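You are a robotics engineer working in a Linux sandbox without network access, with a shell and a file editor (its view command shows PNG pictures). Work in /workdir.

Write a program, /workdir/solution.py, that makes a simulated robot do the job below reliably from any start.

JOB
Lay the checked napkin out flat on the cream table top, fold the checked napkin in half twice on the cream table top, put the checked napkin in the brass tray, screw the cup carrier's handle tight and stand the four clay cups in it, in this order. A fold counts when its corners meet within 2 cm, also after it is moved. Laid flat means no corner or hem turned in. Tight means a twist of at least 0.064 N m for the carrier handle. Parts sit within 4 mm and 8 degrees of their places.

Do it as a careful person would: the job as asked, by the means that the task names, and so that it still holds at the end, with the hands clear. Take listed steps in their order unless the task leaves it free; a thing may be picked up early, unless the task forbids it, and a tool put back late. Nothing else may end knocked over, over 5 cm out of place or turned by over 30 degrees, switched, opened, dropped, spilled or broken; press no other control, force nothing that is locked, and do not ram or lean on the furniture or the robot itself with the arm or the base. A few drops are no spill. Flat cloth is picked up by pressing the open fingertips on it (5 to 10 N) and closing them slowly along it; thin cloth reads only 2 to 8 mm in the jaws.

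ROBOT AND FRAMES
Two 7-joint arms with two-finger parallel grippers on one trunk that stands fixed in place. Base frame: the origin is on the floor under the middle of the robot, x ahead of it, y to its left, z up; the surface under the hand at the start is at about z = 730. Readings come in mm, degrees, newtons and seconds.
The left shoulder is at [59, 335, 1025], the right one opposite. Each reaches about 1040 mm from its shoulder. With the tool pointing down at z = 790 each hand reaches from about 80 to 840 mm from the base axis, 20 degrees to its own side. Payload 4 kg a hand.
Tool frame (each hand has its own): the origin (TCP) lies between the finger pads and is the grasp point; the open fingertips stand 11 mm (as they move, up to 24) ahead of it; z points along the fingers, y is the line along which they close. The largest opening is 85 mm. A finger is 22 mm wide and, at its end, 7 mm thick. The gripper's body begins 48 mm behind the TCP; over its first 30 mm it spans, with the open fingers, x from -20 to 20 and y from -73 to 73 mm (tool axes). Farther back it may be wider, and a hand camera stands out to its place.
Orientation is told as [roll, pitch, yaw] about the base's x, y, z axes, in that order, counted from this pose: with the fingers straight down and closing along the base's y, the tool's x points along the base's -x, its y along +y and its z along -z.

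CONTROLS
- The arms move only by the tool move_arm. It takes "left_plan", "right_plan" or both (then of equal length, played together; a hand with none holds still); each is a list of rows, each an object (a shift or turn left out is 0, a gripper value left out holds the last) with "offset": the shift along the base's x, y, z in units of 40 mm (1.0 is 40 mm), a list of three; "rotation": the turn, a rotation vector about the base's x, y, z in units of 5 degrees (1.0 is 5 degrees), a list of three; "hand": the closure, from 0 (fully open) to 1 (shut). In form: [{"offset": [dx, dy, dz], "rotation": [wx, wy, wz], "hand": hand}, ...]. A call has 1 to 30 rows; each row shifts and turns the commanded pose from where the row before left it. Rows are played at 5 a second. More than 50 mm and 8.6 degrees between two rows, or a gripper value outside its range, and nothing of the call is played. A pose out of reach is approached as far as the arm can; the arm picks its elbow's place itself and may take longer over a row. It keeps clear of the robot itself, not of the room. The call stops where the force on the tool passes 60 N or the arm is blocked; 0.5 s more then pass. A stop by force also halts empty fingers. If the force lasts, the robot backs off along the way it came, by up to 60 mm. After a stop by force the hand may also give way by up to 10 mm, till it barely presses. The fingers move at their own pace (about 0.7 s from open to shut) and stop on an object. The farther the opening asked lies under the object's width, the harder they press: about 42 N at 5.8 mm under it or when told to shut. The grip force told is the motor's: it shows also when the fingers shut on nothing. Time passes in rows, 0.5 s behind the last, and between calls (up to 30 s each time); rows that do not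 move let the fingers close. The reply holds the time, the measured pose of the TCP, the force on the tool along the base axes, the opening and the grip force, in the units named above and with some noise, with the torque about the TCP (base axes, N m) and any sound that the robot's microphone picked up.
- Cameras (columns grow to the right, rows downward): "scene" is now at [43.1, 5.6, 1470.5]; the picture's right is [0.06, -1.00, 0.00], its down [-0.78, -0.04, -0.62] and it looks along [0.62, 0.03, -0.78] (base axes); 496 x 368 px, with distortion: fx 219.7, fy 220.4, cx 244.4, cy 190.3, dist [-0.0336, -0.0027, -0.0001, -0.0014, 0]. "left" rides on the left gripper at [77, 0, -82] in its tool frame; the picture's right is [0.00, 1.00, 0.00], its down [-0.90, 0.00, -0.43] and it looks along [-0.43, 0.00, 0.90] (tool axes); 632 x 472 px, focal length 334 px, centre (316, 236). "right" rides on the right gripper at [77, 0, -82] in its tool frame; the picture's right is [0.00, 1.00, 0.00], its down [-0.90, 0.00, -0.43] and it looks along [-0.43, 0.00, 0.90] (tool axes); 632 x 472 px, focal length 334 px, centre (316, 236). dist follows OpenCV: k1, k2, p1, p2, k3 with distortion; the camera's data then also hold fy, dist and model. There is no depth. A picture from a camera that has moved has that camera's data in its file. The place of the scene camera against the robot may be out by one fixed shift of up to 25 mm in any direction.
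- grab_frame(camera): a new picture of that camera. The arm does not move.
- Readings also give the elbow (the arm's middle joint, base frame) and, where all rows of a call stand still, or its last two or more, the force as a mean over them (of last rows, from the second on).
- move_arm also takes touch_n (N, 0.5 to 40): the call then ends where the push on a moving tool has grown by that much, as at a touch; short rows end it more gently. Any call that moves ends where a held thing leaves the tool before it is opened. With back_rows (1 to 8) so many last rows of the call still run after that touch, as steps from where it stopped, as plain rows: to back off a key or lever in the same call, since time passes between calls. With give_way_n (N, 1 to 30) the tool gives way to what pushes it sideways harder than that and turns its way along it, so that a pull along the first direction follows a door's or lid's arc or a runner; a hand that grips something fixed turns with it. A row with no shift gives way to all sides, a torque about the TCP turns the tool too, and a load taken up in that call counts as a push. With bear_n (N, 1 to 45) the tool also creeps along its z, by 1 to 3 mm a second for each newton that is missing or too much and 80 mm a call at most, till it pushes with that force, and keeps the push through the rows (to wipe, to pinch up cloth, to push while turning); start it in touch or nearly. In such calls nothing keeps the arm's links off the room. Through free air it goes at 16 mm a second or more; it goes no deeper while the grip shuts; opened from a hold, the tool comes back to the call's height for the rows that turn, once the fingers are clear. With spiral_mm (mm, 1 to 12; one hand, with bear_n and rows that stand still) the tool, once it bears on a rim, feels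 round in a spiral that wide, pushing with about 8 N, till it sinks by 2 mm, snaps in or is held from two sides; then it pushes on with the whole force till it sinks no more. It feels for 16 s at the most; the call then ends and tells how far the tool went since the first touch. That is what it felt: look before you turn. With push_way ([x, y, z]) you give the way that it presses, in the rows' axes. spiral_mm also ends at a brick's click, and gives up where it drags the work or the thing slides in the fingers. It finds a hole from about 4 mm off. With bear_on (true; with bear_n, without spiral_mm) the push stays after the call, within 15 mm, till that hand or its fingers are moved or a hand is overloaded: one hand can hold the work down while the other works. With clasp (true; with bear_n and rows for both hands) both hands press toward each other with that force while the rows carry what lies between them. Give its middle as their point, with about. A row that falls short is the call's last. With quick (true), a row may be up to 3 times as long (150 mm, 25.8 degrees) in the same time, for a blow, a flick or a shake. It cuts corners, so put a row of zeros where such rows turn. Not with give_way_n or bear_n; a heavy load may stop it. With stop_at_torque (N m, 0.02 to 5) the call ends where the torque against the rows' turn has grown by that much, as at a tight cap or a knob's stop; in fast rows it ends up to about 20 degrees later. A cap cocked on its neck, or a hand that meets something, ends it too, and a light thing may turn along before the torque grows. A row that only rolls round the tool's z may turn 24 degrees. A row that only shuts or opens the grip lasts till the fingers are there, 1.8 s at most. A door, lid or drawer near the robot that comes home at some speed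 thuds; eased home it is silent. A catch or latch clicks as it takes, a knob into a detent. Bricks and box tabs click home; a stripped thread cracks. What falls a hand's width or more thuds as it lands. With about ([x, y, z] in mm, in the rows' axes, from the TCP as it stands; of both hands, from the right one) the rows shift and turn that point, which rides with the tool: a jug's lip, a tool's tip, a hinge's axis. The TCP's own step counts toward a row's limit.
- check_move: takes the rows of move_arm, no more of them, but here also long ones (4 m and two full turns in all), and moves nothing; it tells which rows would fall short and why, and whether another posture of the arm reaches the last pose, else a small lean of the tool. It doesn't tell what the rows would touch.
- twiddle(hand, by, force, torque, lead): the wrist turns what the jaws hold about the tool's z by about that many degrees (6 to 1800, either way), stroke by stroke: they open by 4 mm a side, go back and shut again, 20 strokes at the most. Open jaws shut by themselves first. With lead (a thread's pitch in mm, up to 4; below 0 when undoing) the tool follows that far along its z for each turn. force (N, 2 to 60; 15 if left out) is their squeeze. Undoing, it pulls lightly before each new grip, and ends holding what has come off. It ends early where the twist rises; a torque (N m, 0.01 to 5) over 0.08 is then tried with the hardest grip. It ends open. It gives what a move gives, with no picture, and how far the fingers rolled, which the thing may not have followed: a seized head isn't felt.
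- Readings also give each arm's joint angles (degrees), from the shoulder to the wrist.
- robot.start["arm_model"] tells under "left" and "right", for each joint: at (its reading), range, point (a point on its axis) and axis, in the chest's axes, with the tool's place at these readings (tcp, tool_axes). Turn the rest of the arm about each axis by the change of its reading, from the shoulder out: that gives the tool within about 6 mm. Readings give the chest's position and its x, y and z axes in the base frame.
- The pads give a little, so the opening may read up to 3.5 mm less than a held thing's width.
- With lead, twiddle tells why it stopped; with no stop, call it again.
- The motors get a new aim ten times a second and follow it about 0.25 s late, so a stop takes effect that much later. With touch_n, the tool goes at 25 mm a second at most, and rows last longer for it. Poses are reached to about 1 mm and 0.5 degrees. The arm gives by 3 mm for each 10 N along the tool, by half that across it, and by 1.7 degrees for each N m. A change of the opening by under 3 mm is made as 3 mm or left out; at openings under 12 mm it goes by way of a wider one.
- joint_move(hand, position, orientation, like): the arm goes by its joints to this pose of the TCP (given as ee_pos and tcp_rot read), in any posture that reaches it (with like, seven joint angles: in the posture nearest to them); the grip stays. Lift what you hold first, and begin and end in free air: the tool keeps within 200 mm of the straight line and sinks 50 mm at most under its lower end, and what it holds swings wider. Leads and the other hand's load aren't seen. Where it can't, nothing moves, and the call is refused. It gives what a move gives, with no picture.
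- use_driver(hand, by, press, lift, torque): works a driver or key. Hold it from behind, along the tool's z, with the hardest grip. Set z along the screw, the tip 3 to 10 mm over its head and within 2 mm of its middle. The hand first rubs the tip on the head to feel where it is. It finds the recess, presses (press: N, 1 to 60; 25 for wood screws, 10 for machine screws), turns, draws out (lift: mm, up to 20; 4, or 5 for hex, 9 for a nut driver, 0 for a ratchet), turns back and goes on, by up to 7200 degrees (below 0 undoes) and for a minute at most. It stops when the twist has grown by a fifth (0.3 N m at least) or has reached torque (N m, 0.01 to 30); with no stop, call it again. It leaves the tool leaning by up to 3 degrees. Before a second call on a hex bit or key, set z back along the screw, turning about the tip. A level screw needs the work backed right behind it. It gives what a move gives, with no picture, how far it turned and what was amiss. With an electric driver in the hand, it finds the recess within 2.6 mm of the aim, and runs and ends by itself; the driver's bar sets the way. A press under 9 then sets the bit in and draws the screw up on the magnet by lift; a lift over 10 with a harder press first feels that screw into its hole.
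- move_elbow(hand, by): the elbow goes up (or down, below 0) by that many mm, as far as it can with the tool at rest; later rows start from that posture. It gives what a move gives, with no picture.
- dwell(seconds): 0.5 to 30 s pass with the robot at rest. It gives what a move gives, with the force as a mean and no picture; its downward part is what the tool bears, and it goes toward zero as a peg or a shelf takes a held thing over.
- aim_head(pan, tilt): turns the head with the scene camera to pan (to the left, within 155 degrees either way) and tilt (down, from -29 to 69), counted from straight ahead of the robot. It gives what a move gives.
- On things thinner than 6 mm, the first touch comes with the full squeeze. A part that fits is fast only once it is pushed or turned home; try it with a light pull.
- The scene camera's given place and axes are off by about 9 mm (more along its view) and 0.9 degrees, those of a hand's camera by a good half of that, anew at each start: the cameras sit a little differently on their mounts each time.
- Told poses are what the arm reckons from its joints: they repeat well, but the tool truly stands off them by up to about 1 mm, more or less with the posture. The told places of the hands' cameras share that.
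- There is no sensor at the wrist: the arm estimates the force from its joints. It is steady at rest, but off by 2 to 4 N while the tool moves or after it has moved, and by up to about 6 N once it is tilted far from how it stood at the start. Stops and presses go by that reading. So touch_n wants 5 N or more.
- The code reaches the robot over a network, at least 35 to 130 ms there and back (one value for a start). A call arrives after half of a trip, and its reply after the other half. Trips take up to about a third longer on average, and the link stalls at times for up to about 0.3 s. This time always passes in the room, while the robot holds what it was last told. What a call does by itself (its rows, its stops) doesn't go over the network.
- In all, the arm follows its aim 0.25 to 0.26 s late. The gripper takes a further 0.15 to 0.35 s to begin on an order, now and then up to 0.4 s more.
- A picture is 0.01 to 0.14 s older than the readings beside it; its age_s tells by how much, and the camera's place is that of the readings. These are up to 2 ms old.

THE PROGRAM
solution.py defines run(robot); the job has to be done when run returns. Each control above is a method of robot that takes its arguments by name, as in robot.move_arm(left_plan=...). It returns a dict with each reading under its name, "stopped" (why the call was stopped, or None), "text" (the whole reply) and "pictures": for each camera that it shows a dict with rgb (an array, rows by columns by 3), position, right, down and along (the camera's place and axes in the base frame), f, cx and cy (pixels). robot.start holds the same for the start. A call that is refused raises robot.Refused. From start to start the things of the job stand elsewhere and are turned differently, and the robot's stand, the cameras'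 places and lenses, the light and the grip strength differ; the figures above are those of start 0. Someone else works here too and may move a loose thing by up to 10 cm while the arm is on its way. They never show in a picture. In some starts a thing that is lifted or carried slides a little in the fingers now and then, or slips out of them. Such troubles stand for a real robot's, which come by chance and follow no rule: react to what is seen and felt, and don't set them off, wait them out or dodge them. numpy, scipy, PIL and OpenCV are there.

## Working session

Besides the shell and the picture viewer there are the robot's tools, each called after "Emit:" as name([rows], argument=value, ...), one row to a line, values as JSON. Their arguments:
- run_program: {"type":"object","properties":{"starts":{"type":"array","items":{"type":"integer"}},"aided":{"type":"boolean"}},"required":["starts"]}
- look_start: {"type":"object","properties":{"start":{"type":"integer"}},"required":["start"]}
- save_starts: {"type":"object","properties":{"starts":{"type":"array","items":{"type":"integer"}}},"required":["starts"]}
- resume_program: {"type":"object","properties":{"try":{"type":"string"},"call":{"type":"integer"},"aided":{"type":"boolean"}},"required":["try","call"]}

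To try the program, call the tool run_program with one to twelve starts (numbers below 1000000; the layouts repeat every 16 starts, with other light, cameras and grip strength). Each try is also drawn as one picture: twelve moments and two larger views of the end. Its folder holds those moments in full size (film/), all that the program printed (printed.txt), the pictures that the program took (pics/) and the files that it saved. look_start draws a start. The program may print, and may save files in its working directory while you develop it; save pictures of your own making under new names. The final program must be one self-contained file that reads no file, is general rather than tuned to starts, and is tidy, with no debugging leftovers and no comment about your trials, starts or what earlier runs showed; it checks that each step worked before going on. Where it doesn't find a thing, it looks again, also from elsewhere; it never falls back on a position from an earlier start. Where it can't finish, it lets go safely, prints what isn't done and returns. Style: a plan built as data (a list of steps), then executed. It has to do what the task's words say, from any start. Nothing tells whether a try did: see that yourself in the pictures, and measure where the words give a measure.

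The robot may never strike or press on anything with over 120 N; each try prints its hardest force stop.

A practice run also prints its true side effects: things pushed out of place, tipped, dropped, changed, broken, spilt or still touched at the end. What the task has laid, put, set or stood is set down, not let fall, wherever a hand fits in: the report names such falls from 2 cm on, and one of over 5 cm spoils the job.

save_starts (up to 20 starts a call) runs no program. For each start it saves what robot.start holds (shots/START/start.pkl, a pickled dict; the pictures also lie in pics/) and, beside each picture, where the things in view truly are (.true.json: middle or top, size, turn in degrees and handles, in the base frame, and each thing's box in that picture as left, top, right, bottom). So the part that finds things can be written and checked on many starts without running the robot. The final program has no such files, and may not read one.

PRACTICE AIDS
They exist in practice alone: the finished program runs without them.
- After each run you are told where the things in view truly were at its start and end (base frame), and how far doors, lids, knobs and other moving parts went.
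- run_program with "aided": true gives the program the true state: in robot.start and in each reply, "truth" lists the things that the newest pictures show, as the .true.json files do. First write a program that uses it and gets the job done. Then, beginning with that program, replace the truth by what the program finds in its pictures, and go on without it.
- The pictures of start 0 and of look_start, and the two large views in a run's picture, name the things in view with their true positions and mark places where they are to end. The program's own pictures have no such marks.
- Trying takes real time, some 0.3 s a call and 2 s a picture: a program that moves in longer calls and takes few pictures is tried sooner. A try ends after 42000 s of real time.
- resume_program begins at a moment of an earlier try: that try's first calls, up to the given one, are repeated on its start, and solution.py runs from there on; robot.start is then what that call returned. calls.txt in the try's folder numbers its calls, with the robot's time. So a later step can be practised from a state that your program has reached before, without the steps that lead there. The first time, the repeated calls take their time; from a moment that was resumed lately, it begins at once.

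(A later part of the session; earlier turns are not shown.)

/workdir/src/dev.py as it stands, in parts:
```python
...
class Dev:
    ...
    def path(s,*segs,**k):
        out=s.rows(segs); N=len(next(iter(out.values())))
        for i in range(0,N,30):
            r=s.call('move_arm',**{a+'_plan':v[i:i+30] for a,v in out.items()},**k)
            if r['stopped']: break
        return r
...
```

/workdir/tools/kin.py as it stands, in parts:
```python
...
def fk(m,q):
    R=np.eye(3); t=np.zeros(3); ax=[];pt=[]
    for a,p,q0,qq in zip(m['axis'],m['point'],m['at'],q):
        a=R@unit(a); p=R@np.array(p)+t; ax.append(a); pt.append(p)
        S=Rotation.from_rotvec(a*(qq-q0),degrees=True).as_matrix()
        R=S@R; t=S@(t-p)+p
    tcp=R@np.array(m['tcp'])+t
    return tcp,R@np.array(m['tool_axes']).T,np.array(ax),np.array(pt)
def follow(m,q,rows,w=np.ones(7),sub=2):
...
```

```bash
cd /workdir; ls; ls src tools runs; cat src/motion.py
```

```text
pics
runs
shots
solution.py
src
start0
tools
viz
runs:
002_start3
003_start3
003_start5
004_start19
004_start3
004_start35
004_start51
004_start67
004_start83
005_start51
007_start22
007_start3
008_start22
008_start3
009_start3
010_start3
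011_start3
012_start3
013_start3
014_start3
015_start3
016_start3
017_start3
018_start3
019_start3
020_start3
021_start3

src:
__pycache__
dev.py
dev2.py
exp.py
motion.py

tools:
kin.py
nap_end.py
nap_sheet.py
rect.py
sheet.py
stack.py
truth_summary.py
from dataclasses import dataclass, replace

import numpy as np
from scipy.spatial.transform import Rotation

# --- Robot geometry (mm, degrees) ---
LEFT, RIGHT = "left", "right"
SHOULDER = {LEFT: np.array([60.0, 335.0, 1025.0]), RIGHT: np.array([60.0, -335.0, 1025.0])}
UPPER_ARM, FOREARM, WRIST_TO_TIP = 421.0, 314.4, 333.0
TCP_TO_TIP = 23.5                       # with the jaws nearly shut
TOOL_DOWN = np.diag([-1.0, 1.0, -1.0])
UP = np.array([0.0, 0.0, 1.0])
OPEN, SHUT = 85.0, 0.0
ROWS_PER_S, ROWS_PER_CALL = 5.0, 30


class Trouble(Exception):
    """A step did not work out."""


def unit(v):
    v = np.asarray(v, float)
    return v / max(np.linalg.norm(v), 1e-9)


def heading(degrees):
    """Level unit vector with that azimuth."""
    return np.array([np.cos(np.radians(degrees)), np.sin(np.radians(degrees)), 0.0])


def azimuth(v):
    return float(np.degrees(np.arctan2(v[1], v[0])))


def wrap(degrees, period=360.0):
    return (degrees + period / 2) % period - period / 2


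def at_height(p, z):
    return np.array([p[0], p[1], z], float)


def apart(p, q):
    """Level distance of two points."""
    return float(np.hypot(p[0] - q[0], p[1] - q[1]))


def closure(width):
    return float(np.interp(width, [0, 9.5, 16.8, 33.8, 42.3, 85.1], [1, 0.9, 0.8, 0.6, 0.5, 0]))


@dataclass(frozen=True)
class Pose:
    """A hand's place: the point between the shut fingertips, the yaw, and the lean
    (a level vector in degrees, toward where the fingers point). The hand camera
    looks along the yaw's heading; the jaws close across it."""
    tip: np.ndarray
    yaw: float
    lean: np.ndarray = (0.0, 0.0, 0.0)
    width: float = None

    def axes(self):
        tilt = Rotation.from_rotvec([self.lean[1], -self.lean[0], 0], degrees=True)
        return (tilt * Rotation.from_euler("z", self.yaw, degrees=True)).as_matrix() @ TOOL_DOWN

    def tcp(self):
        return np.asarray(self.tip, float) - TCP_TO_TIP * self.axes()[:, 2]

    def but(self, **changes):
        return replace(self, **changes)

    def shifted(self, by):
        return replace(self, tip=np.asarray(self.tip, float) + by)


def arm_azimuth(side, pose):
    """Azimuth of the wrist from its shoulder."""
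    return azimuth(pose.tip - WRIST_TO_TIP * pose.axes()[:, 2] - SHOULDER[side])


def wrist_margin(side, pose):
    """Degrees left before the last joint ends (the camera then faces its own shoulder)."""
    return abs(wrap(pose.yaw - arm_azimuth(side, pose))) - 5


def posture(side, pose):
    """Rough joint angles for the pose with the elbow straight up; None if out of reach."""
    along = pose.axes()[:, 2]
    arm = pose.tip - WRIST_TO_TIP * along - SHOULDER[side]
    span = np.linalg.norm(arm)
    if not 260 < span < 724:
        return None
    bend = np.degrees(np.arccos((span ** 2 - UPPER_ARM ** 2 - FOREARM ** 2) / (2 * UPPER_ARM * FOREARM)))
    lift = np.degrees(np.arccos(arm[2] / span) - np.arcsin(FOREARM * np.sin(np.radians(bend)) / span))
    slope = np.radians(lift + bend)
    forearm = np.sin(slope) * heading(azimuth(arm)) + np.cos(slope) * UP
    cock = np.degrees(np.arccos(forearm @ along))
    if cock > 108:
        return None
    mirror = -1 if side == LEFT else 1
    roll = wrap(pose.yaw - azimuth(arm) - 180)
    return [float(q) for q in (mirror * azimuth(arm), lift, 0, bend, 0, cock, mirror * roll)]


def reachable(side, pose, toward=None):
    """The pose, leaning outward (or along `toward`) as much as the reach asks for."""
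    outward = heading(azimuth(pose.tip - SHOULDER[side]))
    way = outward if toward is None else toward * np.sign(toward @ outward)
    for extra in np.arange(0, 46, 1.5):
        leaning = pose.but(lean=np.asarray(pose.lean) + extra * way)
        if posture(side, leaning):
            return leaning
    raise Trouble(f"{np.round(pose.tip).tolist()} is out of the {side} hand's reach")


@dataclass
class Leg:
    """One straight stretch for one hand or both."""
    goals: dict
    speed: float = 240.0
    rows: int = 1


class Rig:
    """Moves the arms and keeps the newest readings."""

    def __init__(self, robot):
        self.robot = robot
        self.reading = robot.start

    def call(self, control, **arguments):
        reply = getattr(self.robot, control)(**arguments)
        if "left_ee_pos" in reply:
            self.reading = reply
        return reply

    def width(self, side):
        return self.reading[f"{side}_width"]

    def pose(self, side):
        """The measured pose, its yaw counted through the last joint's range."""
        turn = Rotation.from_euler("xyz", self.reading[f"{side}_tcp_rot"], degrees=True)
        along = turn.apply(-UP)
        lean = unit(at_height(along, 0)) * np.degrees(np.arccos(np.clip(-along[2], -1, 1)))
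        upright = Rotation.from_rotvec([-lean[1], lean[0], 0], degrees=True) * turn
        pose = Pose(np.array(self.reading[f"{side}_ee_pos"]) + TCP_TO_TIP * along,
                    azimuth(upright.apply([1, 0, 0])), lean)
        roll = self.reading[f"{side}_joint angles"][6] * (-1 if side == LEFT else 1)
        wound = arm_azimuth(side, pose) + 180 + roll
        return pose.but(yaw=wound + wrap(pose.yaw - wound))

    def rows(self, legs):
        """The rows of move_arm that lead through these legs."""
        now = {side: self.pose(side) for leg in legs for side in leg.goals}
        plans = {side: [] for side in now}
        widths = {side: self.width(side) for side in now}
        for leg in legs:
            goals, count = dict(now), leg.rows
            for side, goal in leg.goals.items():
                middle = arm_azimuth(side, goal) + 180
                goal = goals[side] = goal.but(yaw=middle + wrap(goal.yaw - middle))
                tilt = np.linalg.norm(np.subtract(goal.lean, now[side].lean))
                way = np.linalg.norm(goal.tip - now[side].tip) + TCP_TO_TIP * np.radians(tilt)
                turn = np.hypot(goal.yaw - now[side].yaw, tilt)
                count = max(count, way * ROWS_PER_S / leg.speed, turn / 8.4)
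            count = int(np.ceil(count))
            for side, start in now.items():
                goal, last = goals[side], start
                for share in np.arange(1, count + 1) / count:
                    here = Pose(start.tip + share * (goal.tip - start.tip),
                                start.yaw + share * (goal.yaw - start.yaw),
                                start.lean + share * np.subtract(goal.lean, start.lean))
                    turn = Rotation.from_matrix(here.axes() @ last.axes().T).as_rotvec(degrees=True)
                    row = {"offset": ((here.tcp() - last.tcp()) / 40).tolist(),
                           "rotation": (turn / 5).tolist()}
                    if goal.width is not None:
                        row["hand"] = closure(widths[side] + share * (goal.width - widths[side]))
                    plans[side].append(row)
                    last = here
                if goal.width is not None:
                    widths[side] = goal.width
                now[side] = last
        return plans

    def move(self, *legs, **options):
        """Plays the legs; returns why the arms were stopped, or None."""
        plans = self.rows(legs)
        for first in range(0, len(next(iter(plans.values()))), ROWS_PER_CALL):
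            part = {f"{side}_plan": rows[first:first + ROWS_PER_CALL] for side, rows in plans.items()}
            stopped = self.call("move_arm", **part, **options)["stopped"]
            if stopped:
                return stopped
        return None

    def swing(self, side, pose):
        """Takes a free hand to the pose by its joints, ending with the elbow up."""
        turn = Rotation.from_matrix(pose.axes() @ TOOL_DOWN).as_euler("xyz", degrees=True)
        return self.call("joint_move", hand=side, position=pose.tcp().tolist(),
                         orientation=turn.tolist(), like=posture(side, pose))["stopped"]
```

```bash
cd /workdir; cat src/dev2.py; cat src/exp.py; cat solution.py; for f in tools/*.py; do echo "== $f"; wc -l $f; done
```

```text
"""Development rig: logs calls, saves pictures with truth."""
import json, os, time, pickle
import numpy as np
from motion import *
def startno(): return int(os.getcwd().split('start')[-1].split('_')[0])
class DevRig(Rig):
    def __init__(s,robot):
        super().__init__(robot); s.n=0; s.truth={}; s.t0=time.time(); s.take(robot.start)
        if 'left_ee_pos' not in s.reading: s.call('dwell',seconds=0.5)
    def take(s,r):
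        by={}
        for t in r.get('truth') or []: by.setdefault(t['name'],[]).append(t)
        s.truth.update(by)
    def call(s,control,**k):
        r=super().call(control,**k); s.n+=1; s.take(r)
        if r.get('stopped') and 'as was asked' not in r['stopped']: print('  stopped:',r['stopped'][:150])
        for cam,p in r.get('pictures',{}).items():
            os.makedirs('shots',exist_ok=True)
            pickle.dump({'pic':p,'cam':cam,'truth':r.get('truth'),'reading':{k:v for k,v in s.reading.items() if k not in('pictures','text','truth','arm_model')}},open(f'shots/{s.n:03d}_{cam}.pkl','wb'))
        return r
    def move(s,*legs,**k):
        st=super().move(*legs,**k)
        off=max(np.linalg.norm(s.pose(a).tip-g.tip) for a,g in legs[-1].goals.items())
        if off>6 and not k: print('  SHORT by',round(off),s.reading['text'].split('time_s')[0][:400].replace('\n',' '))
        return st
    def pic(s,cam): return s.call('grab_frame',camera=cam)['pictures'][cam]
    def thing(s,name): return s.truth[name][0]
    def corners(s): return np.array(s.thing('checked napkin')['own_corners'])
    def show(s,tag,arms=(LEFT,RIGHT),nap=True):
        o=f"[{s.n}] t={s.reading['time_s']} rt={time.time()-s.t0:.0f} {tag}:"
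        for a in arms:
            p=s.pose(a); r=s.reading
            o+=f" {a[0].upper()}{np.round(p.tip).astype(int).tolist()} y{p.yaw:.0f} l{np.linalg.norm(p.lean):.0f} w{r[a+'_width']} F{np.round(r[a+'_wrist_force']).astype(int).tolist()} j3={r[a+'_joint angles'][2]:.0f} ey={r[a+'_elbow'][1]:.0f}"
        if nap: o+=f" nap{s.corners().astype(int).tolist()} {s.thing('checked napkin')['lies_open']}"
        print(o.replace(', ',','))
from dev2 import *
Z=730.
def pinch(d,poses,force=7,z=3):
    d.move(Leg({s:p.but(tip=at_height(p.tip,Z+50)) for s,p in poses.items()}),Leg({s:p.but(tip=at_height(p.tip,Z+z)) for s,p in poses.items()},speed=140))
    d.call('move_arm',bear_n=force,**{s+'_plan':[{},{},{'hand':1.0}] for s in poses})
    print('   pinch',[(d.width(s),d.reading[s+'_grasp_force']) for s in poses])
def near_yaw(d,s,yaw):
    cur=d.pose(s).yaw
    return cur+wrap(yaw-cur,180)
def both(d,centre,span,yaws,width=None,lean=(0,0,0)):
    return {LEFT:reachable(LEFT,Pose(centre+[0,span/2,0],yaws[0],lean,width)),RIGHT:reachable(RIGHT,Pose(centre-[0,span/2,0],yaws[1],lean,width))}
def tray_back(d,T):
    tr=d.thing('brass tray'); th=wrap(tr['yaw'],90); c=np.array(tr['centre'])
    g=Pose(at_height(c-121*heading(th),800),th-90,width=36)
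    d.move(Leg({RIGHT:g}),Leg({RIGHT:g.but(tip=at_height(g.tip,740))},speed=150),Leg({RIGHT:g.but(tip=at_height(g.tip,740),width=0)}))
    goal=reachable(RIGHT,Pose(at_height([T[0]+62,c[1]],740),-90))
    d.move(Leg({RIGHT:goal},speed=160),Leg({RIGHT:goal},rows=1),Leg({RIGHT:goal.but(width=30)}),Leg({RIGHT:goal.shifted([0,0,70])}))
import sys; sys.path.insert(0,'/workdir/src')
from exp import *
def run(robot):
    d=DevRig(robot); d.pic('scene')
    def st(tag):
        r=d.reading; h=d.thing('carrier handle'); c=d.thing('cup carrier')
        print(tag,r['time_s'],np.round(d.pose(LEFT).tip,1).tolist(),round(d.pose(LEFT).yaw),r['left_width'],'Fz',r['left_wrist_force'][2],'Tz',r['left_wrist_torque'][2],'ey',r['left_elbow'][1],'j3',r['left_joint angles'][2],(r['stopped'] or '')[:70],'|h',h['yaw'],h['foot_top_z'][0],'c',c['centre'][:2],c['yaw'])
    roll=lambda a,n:[{'rotation':[0,0,a/5]}]*n
    z=lambda a:[{'offset':[0,0,a/40]}]
    d.call('move_arm',left_plan=[{'hand':closure(38)}]+roll(22.5,2)); st('back')
    stops=0
    for k in range(16):
        d.call('move_arm',left_plan=[{'hand':1.}]+z(-2.))
        r=d.call('move_arm',left_plan=roll(-24,6),stop_at_torque=.12); d.pic(LEFT); st('turn')
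        stops+=bool(r['stopped'])
        back=225-d.pose(LEFT).yaw
        d.call('move_arm',left_plan=[{'hand':closure(38)}]+z(1.5)+roll(back/np.ceil(back/24),int(np.ceil(back/24))))
        if k<2 or r['stopped']: st('back')
        if stops>1 or abs(d.thing('cup carrier')['yaw']+84)>25: break
== tools/kin.py
30 tools/kin.py
== tools/nap_end.py
24 tools/nap_end.py
== tools/nap_sheet.py
23 tools/nap_sheet.py
== tools/rect.py
21 tools/rect.py
== tools/sheet.py
13 tools/sheet.py
== tools/stack.py
3 tools/stack.py
== tools/truth_summary.py
9 tools/truth_summary.py
```

```bash
cd /workdir; cat runs/021_start3/printed.txt | head -50; cat runs/020_start3/printed.txt | head -50; cat runs/019_start3/printed.txt; cat runs/019_start3/solution.py; tail -20 runs/019_start3/calls.txt; cat tools/rect.py tools/sheet.py
```

```text
back 202.1 [458.4, 288.5, 866.4] 225 38.9 Fz 1.6 Tz 0.08 ey 238.8 j3 35.5  |h -114.0 767.0 c [458.0, 288.0] -84.0
  stopped: stopped in row 6 (left hand): the arm was blocked (upper arm on something outside); the commanded pose is now the measured one
turn 207.3 [460.0, 281.5, 871.2] 107 26.9 Fz -4.1 Tz 0.11 ey 426.0 j3 -47.7 stopped in row 6 (left hand): the arm was blocked (upper arm on someth |h 128.0 772.0 c [461.0, 285.0] -89.0
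back 210.6 [458.7, 281.5, 873.2] 225 38.9 Fz 0.5 Tz -0.01 ey 218.1 j3 40.6  |h 124.0 767.0 c [461.0, 284.0] -90.0
  stopped: stopped in row 2 (left hand): the torque grew by the amount asked; the commanded pose is now the measured one
turn 213.1 [457.7, 282.5, 873.3] 204 26.9 Fz 1.6 Tz 0.12 ey 257.0 j3 25.1 stopped in row 2 (left hand): the torque grew by the amount asked; the |h 104.0 767.0 c [461.0, 284.0] -90.0
back 214.8 [457.6, 281.5, 875.0] 225 38.1 Fz 0.4 Tz 0.04 ey 213.9 j3 42.3  |h 104.0 767.0 c [461.0, 284.0] -90.0
  stopped: the arm was blocked (upper arm on something outside); the commanded pose is now the measured one
['time_s: 209.1', 'the left upper arm leant on something, up to 81 N', 'hardest press of base, trunk or arm so far: 79 N', 'stops so far: 1', 'stopped: the arm was blocked (upper arm on something outside); the commanded pose is now the measured one', 'fingers rolled: 193.0', 'strokes: 2']
tw t 209.1 [459.2, 283.2, 871.2] -14 26.9 31.1 [-0.1, -0.3, -4.2] [-0.02, 0.03, 0.15] ey 437.1 j3 -50.4 the arm was blocked (upper arm on something outside); the commanded pose is now the measured one
      {'centre': [459.0, 283.0, 835.0], 'yaw': 52.0, 'tilt': 2, 'foot_top_z': [771.0, 899.0]} [461.0, 285.0, 758.0] -100.0
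[{'name': 'cup carrier', 'centre': [458.0, 289.0, 753.0], 'size': [160.0, 160.0, 46.0], 'yaw': -83.0, 'tilt': 0, 'foot_top_z': [730.0, 776.0]}]
[{'name': 'clay tea cup', 'centre': [569.0, 437.0, 762.0], 'size': [57.0, 57.0, 64.0], 'yaw': 108.0, 'tilt': 0, 'foot_top_z': [730.0, 794.0]}, {'name': 'clay tea cup', 'centre': [604.0, 310.0, 762.0], 'size': [57.0, 57.0, 64.0], 'yaw': 124.0, 'tilt': 0, 'foot_top_z': [730.0, 794.0]}, {'name': 'clay tea cup', 'centre': [685.0, 416.0, 762.0], 'size': [57.0, 57.0, 64.0], 'yaw': -91.0, 'tilt': 0, 'foot_top_z': [730.0, 794.0]}, {'name': 'clay tea cup', 'centre': [702.0, 338.0, 762.0], 'size': [57.0, 57.0, 64.0], 'yaw': -90.0, 'tilt': 0, 'foot_top_z': [730.0, 794.0]}]
[{'name': 'carrier handle', 'centre': [686.0, 210.0, 793.0], 'size': [27.0, 27.0, 127.0], 'yaw': -114.0, 'tilt': 0, 'foot_top_z': [730.0, 857.0]}]
[{'name': 'carrier leaflet', 'centre': [862.0, 238.0, 863.0], 'size': [420.0, 193.0, 265.0], 'yaw': -93.0, 'tilt': 0, 'foot_top_z': [730.0, 995.0]}]
grip t 195.6 [686.1, 210.2, 829.3] 180 26.9 31.3 [0.0, 0.3, 1.9] [-0.05, 0.06, 0.16] 
      {'centre': [686.0, 210.0, 794.0], 'size': [27.0, 27.0, 127.0], 'yaw': -114.0, 'tilt': 0, 'foot_top_z': [730.0, 857.0]} [458.0, 289.0, 753.0] -83.0
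over t 198.5 [457.8, 289.4, 881.7] 180 26.9 31.8 [-0.2, -0.1, 0.8] [0.08, 0.05, 0.14] 
      {'centre': [457.0, 289.0, 846.0], 'size': [27.0, 27.0, 127.0], 'yaw': -114.0, 'tilt': 1, 'foot_top_z': [782.0, 910.0]} [458.0, 289.0, 753.0] -83.0
touch t 200.2 [458.4, 288.1, 866.5] 180 26.9 31.3 [0.8, 0.0, 2.2] [0.2, 0.05, 0.12] 
      {'centre': [458.0, 288.0, 831.0], 'size': [27.0, 27.0, 127.0], 'yaw': -114.0, 'tilt': 0, 'foot_top_z': [767.0, 894.0]} [458.0, 288.0, 753.0] -84.0
import sys; sys.path.insert(0,'/workdir/src')
from exp import *
def run(robot):
    d=DevRig(robot); d.pic('scene')
    for k,v in d.truth.items():
        if 'carrier' in k or 'cup' in k: print(v)
    def st(tag):
        r=d.reading; print(tag,'t',r['time_s'],np.round(d.pose(LEFT).tip,1).tolist(),round(d.pose(LEFT).yaw),r['left_width'],r['left_grasp_force'],r['left_wrist_force'],r['left_wrist_torque'],r['text'].split('time_s')[0][:400].replace('\n',' '))
        h=d.thing('carrier handle'); c=d.thing('cup carrier'); print('     ',{k:v for k,v in h.items() if k not in('name','box')},c['centre'],c['yaw'])
    h=np.array(d.thing('carrier handle')['centre']); c=np.array(d.thing('cup carrier')['centre'])
    d.move(Leg({RIGHT:Pose(np.array([450,-250,1000.]),180)}))
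    d.swing(LEFT,Pose(np.array([600,250,1000.]),180)); d.pic(LEFT)
    d.move(Leg({LEFT:Pose(at_height(c-[40,0,0],860),180,width=85)})); d.pic(LEFT)
    d.move(Leg({LEFT:Pose(at_height(h-[40,0,0],910),180,width=85)})); d.pic(LEFT)
    d.move(Leg({LEFT:Pose(at_height(h,880),180,width=50)}),Leg({LEFT:Pose(at_height(h,830),180)},speed=120)); d.pic(LEFT)
    d.call('move_arm',left_plan=[{'hand':1.0}]); st('grip'); d.pic(LEFT)
    d.move(Leg({LEFT:Pose(at_height(h,920),180)}),Leg({LEFT:Pose(at_height(c,920),180)}),Leg({LEFT:Pose(at_height(c,882),180)},speed=100)); d.pic(LEFT); st('over')
    d.move(Leg({LEFT:Pose(at_height(c,855),180)},speed=25),touch_n=5); st('touch'); d.pic(LEFT)
78 172.7 s grab_frame
79 178.0 s move_arm
80 181.2 s move_arm
81 181.3 s grab_frame
82 181.3 s grab_frame
83 184.5 s move_arm
84 188.8 s joint_move
85 188.8 s grab_frame
86 190.4 s move_arm
87 190.5 s grab_frame
88 192.5 s move_arm
89 192.6 s grab_frame
90 194.2 s move_arm
91 194.2 s grab_frame
92 195.6 s move_arm
93 195.7 s grab_frame
94 198.5 s move_arm
95 198.5 s grab_frame
96 200.2 s move_arm
97 200.3 s grab_frame
"""rect.py out z scale files.pkl... : top views from saved shots (x up, y left), truth corners marked"""
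import sys,pickle,numpy as np,cv2
def rect(p,z,x0,x1,y0,y1,s):
    xs=np.arange(x1,x0,-1/s); ys=np.arange(y1,y0,-1/s)
    X,Y=np.meshgrid(xs,ys,indexing='ij')
    d=np.stack([X,Y,np.full_like(X,z)],-1)-np.array(p['position'])
    a=np.maximum(d@np.array(p['along']),1e-3); u=d@np.array(p['right'])/a; v=d@np.array(p['down'])/a
    if p.get('dist') is not None:
        k1,k2,p1,p2,k3=p['dist']; r=np.minimum(u*u+v*v,4); g=1+k1*r+k2*r*r+k3*r**3
        u,v=u*g+2*p1*u*v+p2*(r+2*u*u),v*g+p1*(r+2*v*v)+2*p2*u*v
    return cv2.remap(np.array(p['rgb'])[...,::-1].copy(),(u*p['f']+p['cx']).astype('f4'),(v*p.get('fy',p['f'])+p['cy']).astype('f4'),cv2.INTER_CUBIC)
if __name__=='__main__':
    out,s=sys.argv[1],float(sys.argv[2]); ims=[]
    for f in sys.argv[3:]:
        d=pickle.load(open(f,'rb')); nap=[t for t in d['truth'] or [] if t['name']=='checked napkin']
        c=nap[0]['centre'] if nap else [560,-160]; h=220
        im=rect(d['pic'],731,c[0]-h,c[0]+h,c[1]-h,c[1]+h,s)
        for i,k in enumerate(nap[0]['own_corners'] if nap else []):
            q=(int((c[1]+h-k[1])*s),int((c[0]+h-k[0])*s)); cv2.circle(im,q,3,(255,255,0),1); cv2.putText(im,str(i),(q[0]+5,q[1]-5),0,.4,(255,255,0))
        ims.append(im)
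    cv2.imwrite(out,np.hstack(ims))
import sys,glob
import numpy as np,cv2
# usage: sheet.py out cols width files...
out,cols,w=sys.argv[1],int(sys.argv[2]),int(sys.argv[3])
fs=sys.argv[4:]
h=int(w*472/632)
ims=[]
for f in fs:
    im=cv2.resize(cv2.imread(f),(w,h),interpolation=cv2.INTER_AREA if w<632 else cv2.INTER_CUBIC)
    cv2.putText(im,f.split('/')[1][:14]+' '+f.split('/')[-1][:-4],(4,14),0,0.45,(0,255,255),1)
    ims.append(im)
while len(ims)%cols: ims.append(np.zeros_like(ims[0]))
cv2.imwrite(out,np.vstack([np.hstack(ims[i:i+cols]) for i in range(0,len(ims),cols)]))
```

```bash
cd /workdir; ls shots/3 shots/3/pics; python3 -c "
import json
d=json.load(open('shots/3/pics/000_scene.true.json'))
print(json.dumps(d,indent=0)[:4000].replace('\n',' '))
"
```

```text
shots/3:
pics
start.pkl

shots/3/pics:
000_left.json
000_left.png
000_left.true.json
000_right.json
000_right.png
000_right.true.json
000_scene.json
000_scene.png
000_scene.true.json
{ "time_s": 0.0, "things": [ { "name": "checked napkin", "centre": [ 605.0, -3.0, 746.0 ], "corners": [ [ 681.0, -78.0, 738.0 ], [ 613.0, 113.0, 732.0 ], [ 535.0, 53.0, 748.0 ], [ 608.0, -122.0, 731.0 ] ], "top_z": 776.0, "own_corners": [ [ 613.0, 113.0, 732.0 ], [ 589.0, 2.0, 730.0 ], [ 608.0, -122.0, 731.0 ], [ 643.0, 27.0, 730.0 ] ], "lies_open": 0.17, "box": [ 233, 162, 287, 189 ] }, { "name": "cream table top", "top": [ 670.0, 10.0, 730.0 ], "size": [ 940.0, 620.0 ], "yaw": -90.0 }, { "name": "tea tray", "top": [ 634.0, -299.0, 734.0 ], "size": [ 239.0, 239.0 ], "yaw": -104.0 }, { "name": "cup carrier", "centre": [ 458.0, 289.0, 753.0 ], "size": [ 160.0, 160.0, 46.0 ], "yaw": -83.0, "tilt": 0, "foot_top_z": [ 730.0, 776.0 ], "box": [ 159, 179, 206, 219 ] }, { "name": "clay tea cup", "centre": [ 569.0, 437.0, 762.0 ], "size":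 [ 57.0, 57.0, 64.0 ], "yaw": 108.0, "tilt": 0, "foot_top_z": [ 730.0, 794.0 ], "box": [ 145, 161, 161, 180 ] }, { "name": "clay tea cup", "centre": [ 604.0, 310.0, 762.0 ], "size": [ 57.0, 57.0, 64.0 ], "yaw": 124.0, "tilt": 0, "foot_top_z": [ 730.0, 794.0 ], "box": [ 178, 157, 192, 176 ] }, { "name": "clay tea cup", "centre": [ 685.0, 416.0, 762.0 ], "size": [ 57.0, 57.0, 64.0 ], "yaw": -91.0, "tilt": 0, "foot_top_z": [ 730.0, 794.0 ], "box": [ 159, 142, 173, 160 ] }, { "name": "clay tea cup", "centre": [ 702.0, 338.0, 762.0 ], "size": [ 57.0, 57.0, 64.0 ], "yaw": -90.0, "tilt": 0, "foot_top_z": [ 730.0, 794.0 ], "box": [ 177, 141, 191, 157 ] }, { "name": "carrier handle", "centre": [ 686.0, 210.0, 793.0 ], "size": [ 27.0, 27.0, 127.0 ], "yaw": -114.0, "tilt": 0, "foot_top_z": [ 730.0, 857.0 ], "box": [ 207, 136, 217, 162 ] }, { "name": "brass tray", "centre": [ 634.0, -299.0, 741.0 ], "size": [ 245.0, 245.0, 22.0 ], "yaw": -104.0, "tilt": 0, "foot_top_z": [ 730.0, 752.0 ], "box": [ 296, 148, 361, 205 ] }, { "name": "carrier leaflet", "centre": [ 862.0, 238.0, 863.0 ], "size": [ 420.0, 193.0, 265.0 ], "yaw": -93.0, "tilt": 0, "foot_top_z": [ 730.0, 995.0 ], "box": [ 161, 71, 260, 151 ] } ] }
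```

```bash
cd /workdir; ls runs/019_start3/pics runs/019_start3/shots runs/021_start3; python3 tools/sheet.py viz/a.png 3 632 $(ls runs/019_start3/pics/*left.png | tail -6)
```

```text
runs/019_start3/pics:
112_right.json
112_right.png
113_scene.json
113_scene.png
116_left.json
116_left.png
118_left.json
118_left.png
121_left.json
121_left.png
123_left.json
123_left.png
125_left.json
125_left.png
127_left.json
127_left.png
129_left.json
129_left.png

runs/019_start3/shots:
001_scene.pkl
004_left.pkl
006_left.pkl
008_left.pkl
010_left.pkl
012_left.pkl
014_left.pkl
016_left.pkl

runs/021_start3:
calls.txt
film
film.png
pics
printed.txt
shots
solution.py
```

View /workdir/viz/a.png

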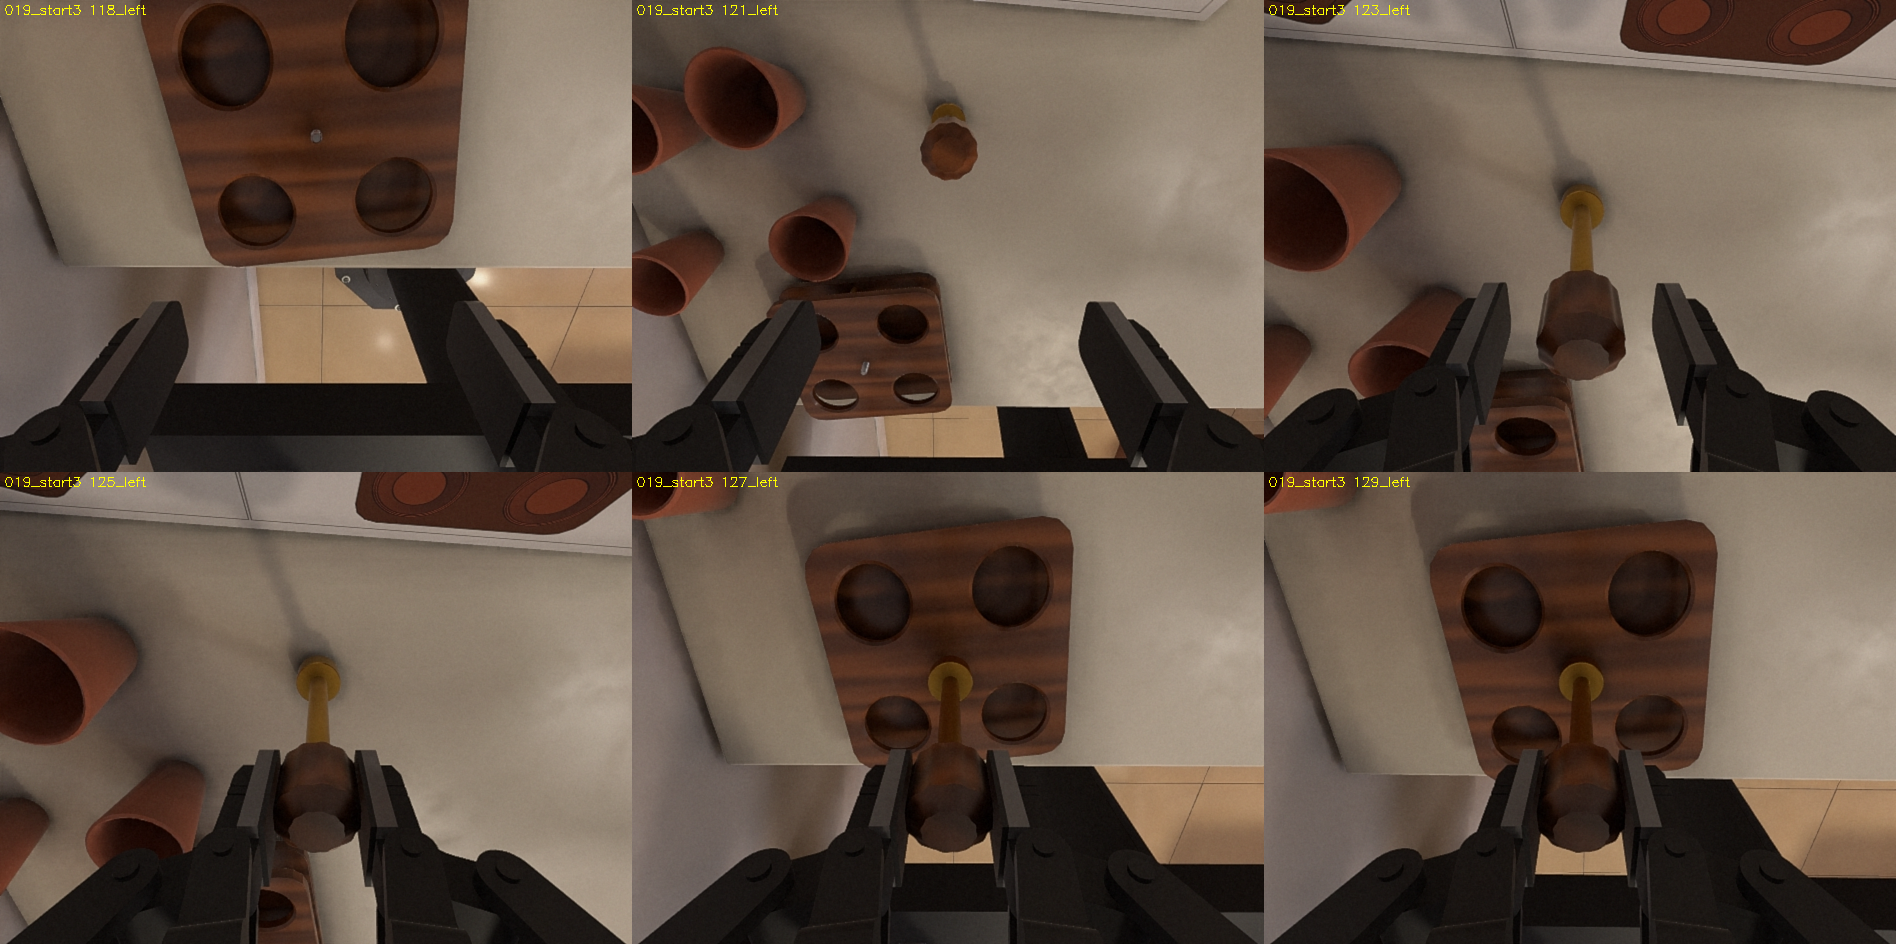

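```bash
cd /workdir; cat tools/kin.py; python3 - <<'E'
import pickle,glob
for f in sorted(glob.glob('runs/019_start3/shots/*left.pkl')+glob.glob('runs/021_start3/shots/*left.pkl')):
    d=pickle.load(open(f,'rb')); r=d['reading']; print(f[-30:],r['left_ee_pos'],r['left_tcp_rot'],r['left_joint angles'],r['left_elbow'],r.get("left joints allow a turn about the tool's z of"))
E
```

```text
import sys,pickle; sys.path.insert(0,'/workdir/src')
from motion import *
def fk(m,q):
    R=np.eye(3); t=np.zeros(3); ax=[];pt=[]
    for a,p,q0,qq in zip(m['axis'],m['point'],m['at'],q):
        a=R@unit(a); p=R@np.array(p)+t; ax.append(a); pt.append(p)
        S=Rotation.from_rotvec(a*(qq-q0),degrees=True).as_matrix()
        R=S@R; t=S@(t-p)+p
    tcp=R@np.array(m['tcp'])+t
    return tcp,R@np.array(m['tool_axes']).T,np.array(ax),np.array(pt)
def follow(m,q,rows,w=np.ones(7),sub=2):
    q=np.array(q,float); p,R,_,_=fk(m,q)
    for r in rows:
        for _ in range(sub):
            p=p+np.array(r['offset'])*40/sub; R=Rotation.from_rotvec(np.array(r['rotation'])*5/sub,degrees=True).as_matrix()@R
            for it in range(3):
                c,C,ax,pt=fk(m,q)
                J=np.vstack([np.cross(ax,c-pt).T/1000,ax.T])
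                e=np.r_[(p-c)/1000,Rotation.from_matrix(R@C.T).as_rotvec()]
                q+=np.degrees(w*(J.T@np.linalg.solve((J*w)@J.T+1e-6*np.eye(6),e)))
    return q
if __name__=='__main__':
    for s in (3,22):
        st=pickle.load(open(f'shots/{s}/start.pkl','rb'))
        class Rb: start=st
        rig=Rig(Rb)
        rows=rig.rows([Leg({LEFT:Pose(np.array([450,200,1050.]),90)})],True)[LEFT]
        m=st['arm_model']['left']
        for w in (np.ones(7),np.array([1,1,1,1,.5,.5,.5]),np.array([1,1,1,1,1,1,.2])):
            q=follow(m,m['at'],rows,w); print(s,np.round(m['at']),np.round(q),np.round(fk(m,q)[3][3]))
/019_start3/shots/004_left.pkl [600.5, 250.2, 1022.7] [-0.2, -0.1, 180.0] [9.1, 34.0, 1.5, 63.5, -0.7, 82.6, -7.7] [292.8, 298.0, 1372.9] None
/019_start3/shots/006_left.pkl [417.4, 289.0, 884.2] [0.3, 0.2, 179.7] [6.5, 19.6, 0.5, 116.8, -0.6, 43.4, -5.3] [201.2, 319.0, 1421.1] [260.0, -240.0]
/019_start3/shots/008_left.pkl [645.9, 209.7, 934.0] [0.1, -0.1, -179.7] [12.0, 44.5, 1.3, 60.6, -1.1, 75.1, -11.1] [349.9, 274.0, 1324.8] [210.0, -190.0]
/019_start3/shots/010_left.pkl [686.4, 209.8, 853.1] [-0.3, 0.0, -179.7] [11.6, 54.4, 1.6, 55.5, -1.0, 70.2, -10.5] [395.8, 267.0, 1269.9] [210.0, -190.0]
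/019_start3/shots/012_left.pkl [686.1, 210.0, 852.8] [-0.4, 0.0, 179.9] [11.5, 54.4, 1.6, 55.5, -0.9, 70.2, -10.2] [395.8, 267.0, 1269.9] [210.0, -190.0]
/019_start3/shots/014_left.pkl [457.8, 289.4, 905.2] [0.1, 0.0, 179.8] [5.9, 22.0, 0.5, 107.6, -0.4, 50.4, -5.0] [216.8, 319.0, 1415.1] [250.0, -240.0]
/019_start3/shots/016_left.pkl [458.4, 288.1, 890.0] [0.0, 0.1, -179.7] [6.4, 23.4, 0.7, 108.8, -0.3, 47.7, -5.8] [227.0, 316.9, 1410.8] [250.0, -240.0]
/021_start3/shots/005_left.pkl [459.3, 280.9, 894.7] [-2.0, -1.0, 106.9] [-25.2, 30.7, -47.7, 108.3, 30.8, 53.0, 35.7] [247.1, 426.0, 1388.9] [180.0, -310.0]
/021_start3/shots/009_left.pkl [458.3, 281.9, 896.8] [-1.9, -0.8, -155.5] [25.8, 24.9, 25.1, 107.1, -11.4, 52.3, -20.1] [223.8, 257.0, 1405.0] [270.0, -210.0]
```

```bash
cd /workdir; python3 - <<'E'
import sys; sys.path.insert(0,'tools')
from kin import *
st=pickle.load(open('shots/3/start.pkl','rb')); m=st['arm_model']['left']
print(m['range'])
q=[6.4,23.4,.7,108.8,-.3,47.7,-5.8]
row=lambda a:[{'offset':[0,0,0],'rotation':[0,0,a/5]}]
q=follow(m,q,row(5)*9); print(np.round(q),np.round(fk(m,q)[3][3]))
for k in range(12):
    q=follow(m,q,row(-5)*6); print(225-30*(k+1),np.round(q),np.round(fk(m,q)[3][3]))
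E
```

```text
[[-175.0, 175.0], [-126.0, 126.0], [-175.0, 175.0], [2.0, 145.0], [-175.0, 175.0], [-117.0, 117.0], [-175.0, 175.0]]
[ 15.  23.  12. 109.  -6.  48. -45.] [225. 292. 385.]
195 [  9.  23.   4. 109.  -2.  48. -19.] [226. 308. 386.]
165 [  4.  24.  -3. 109.   2.  48.   7.] [228. 325. 386.]
135 [ -2.  24. -11. 108.   6.  48.  33.] [230. 342. 385.]
105 [ -8.  25. -18. 108.  10.  48.  59.] [233. 359. 383.]
75 [-13.  26. -26. 108.  15.  49.  84.] [237. 378. 379.]
45 [-19.  28. -34. 108.  20.  50. 110.] [241. 398. 374.]
15 [-24.  30. -42. 107.  25.  52. 134.] [247. 420. 366.]
-15 [-29.  33. -50. 107.  31.  55. 159.] [255. 444. 355.]
-45 [-33.  37. -58. 107.  37.  58. 183.] [264. 470. 341.]
-75 [-36.  41. -66. 107.  43.  62. 207.] [275. 496. 321.]
-105 [-38.  46. -73. 107.  49.  66. 232.] [288. 521. 298.]
-135 [-39.  51. -79. 107.  54.  71. 257.] [302. 542. 271.]
```

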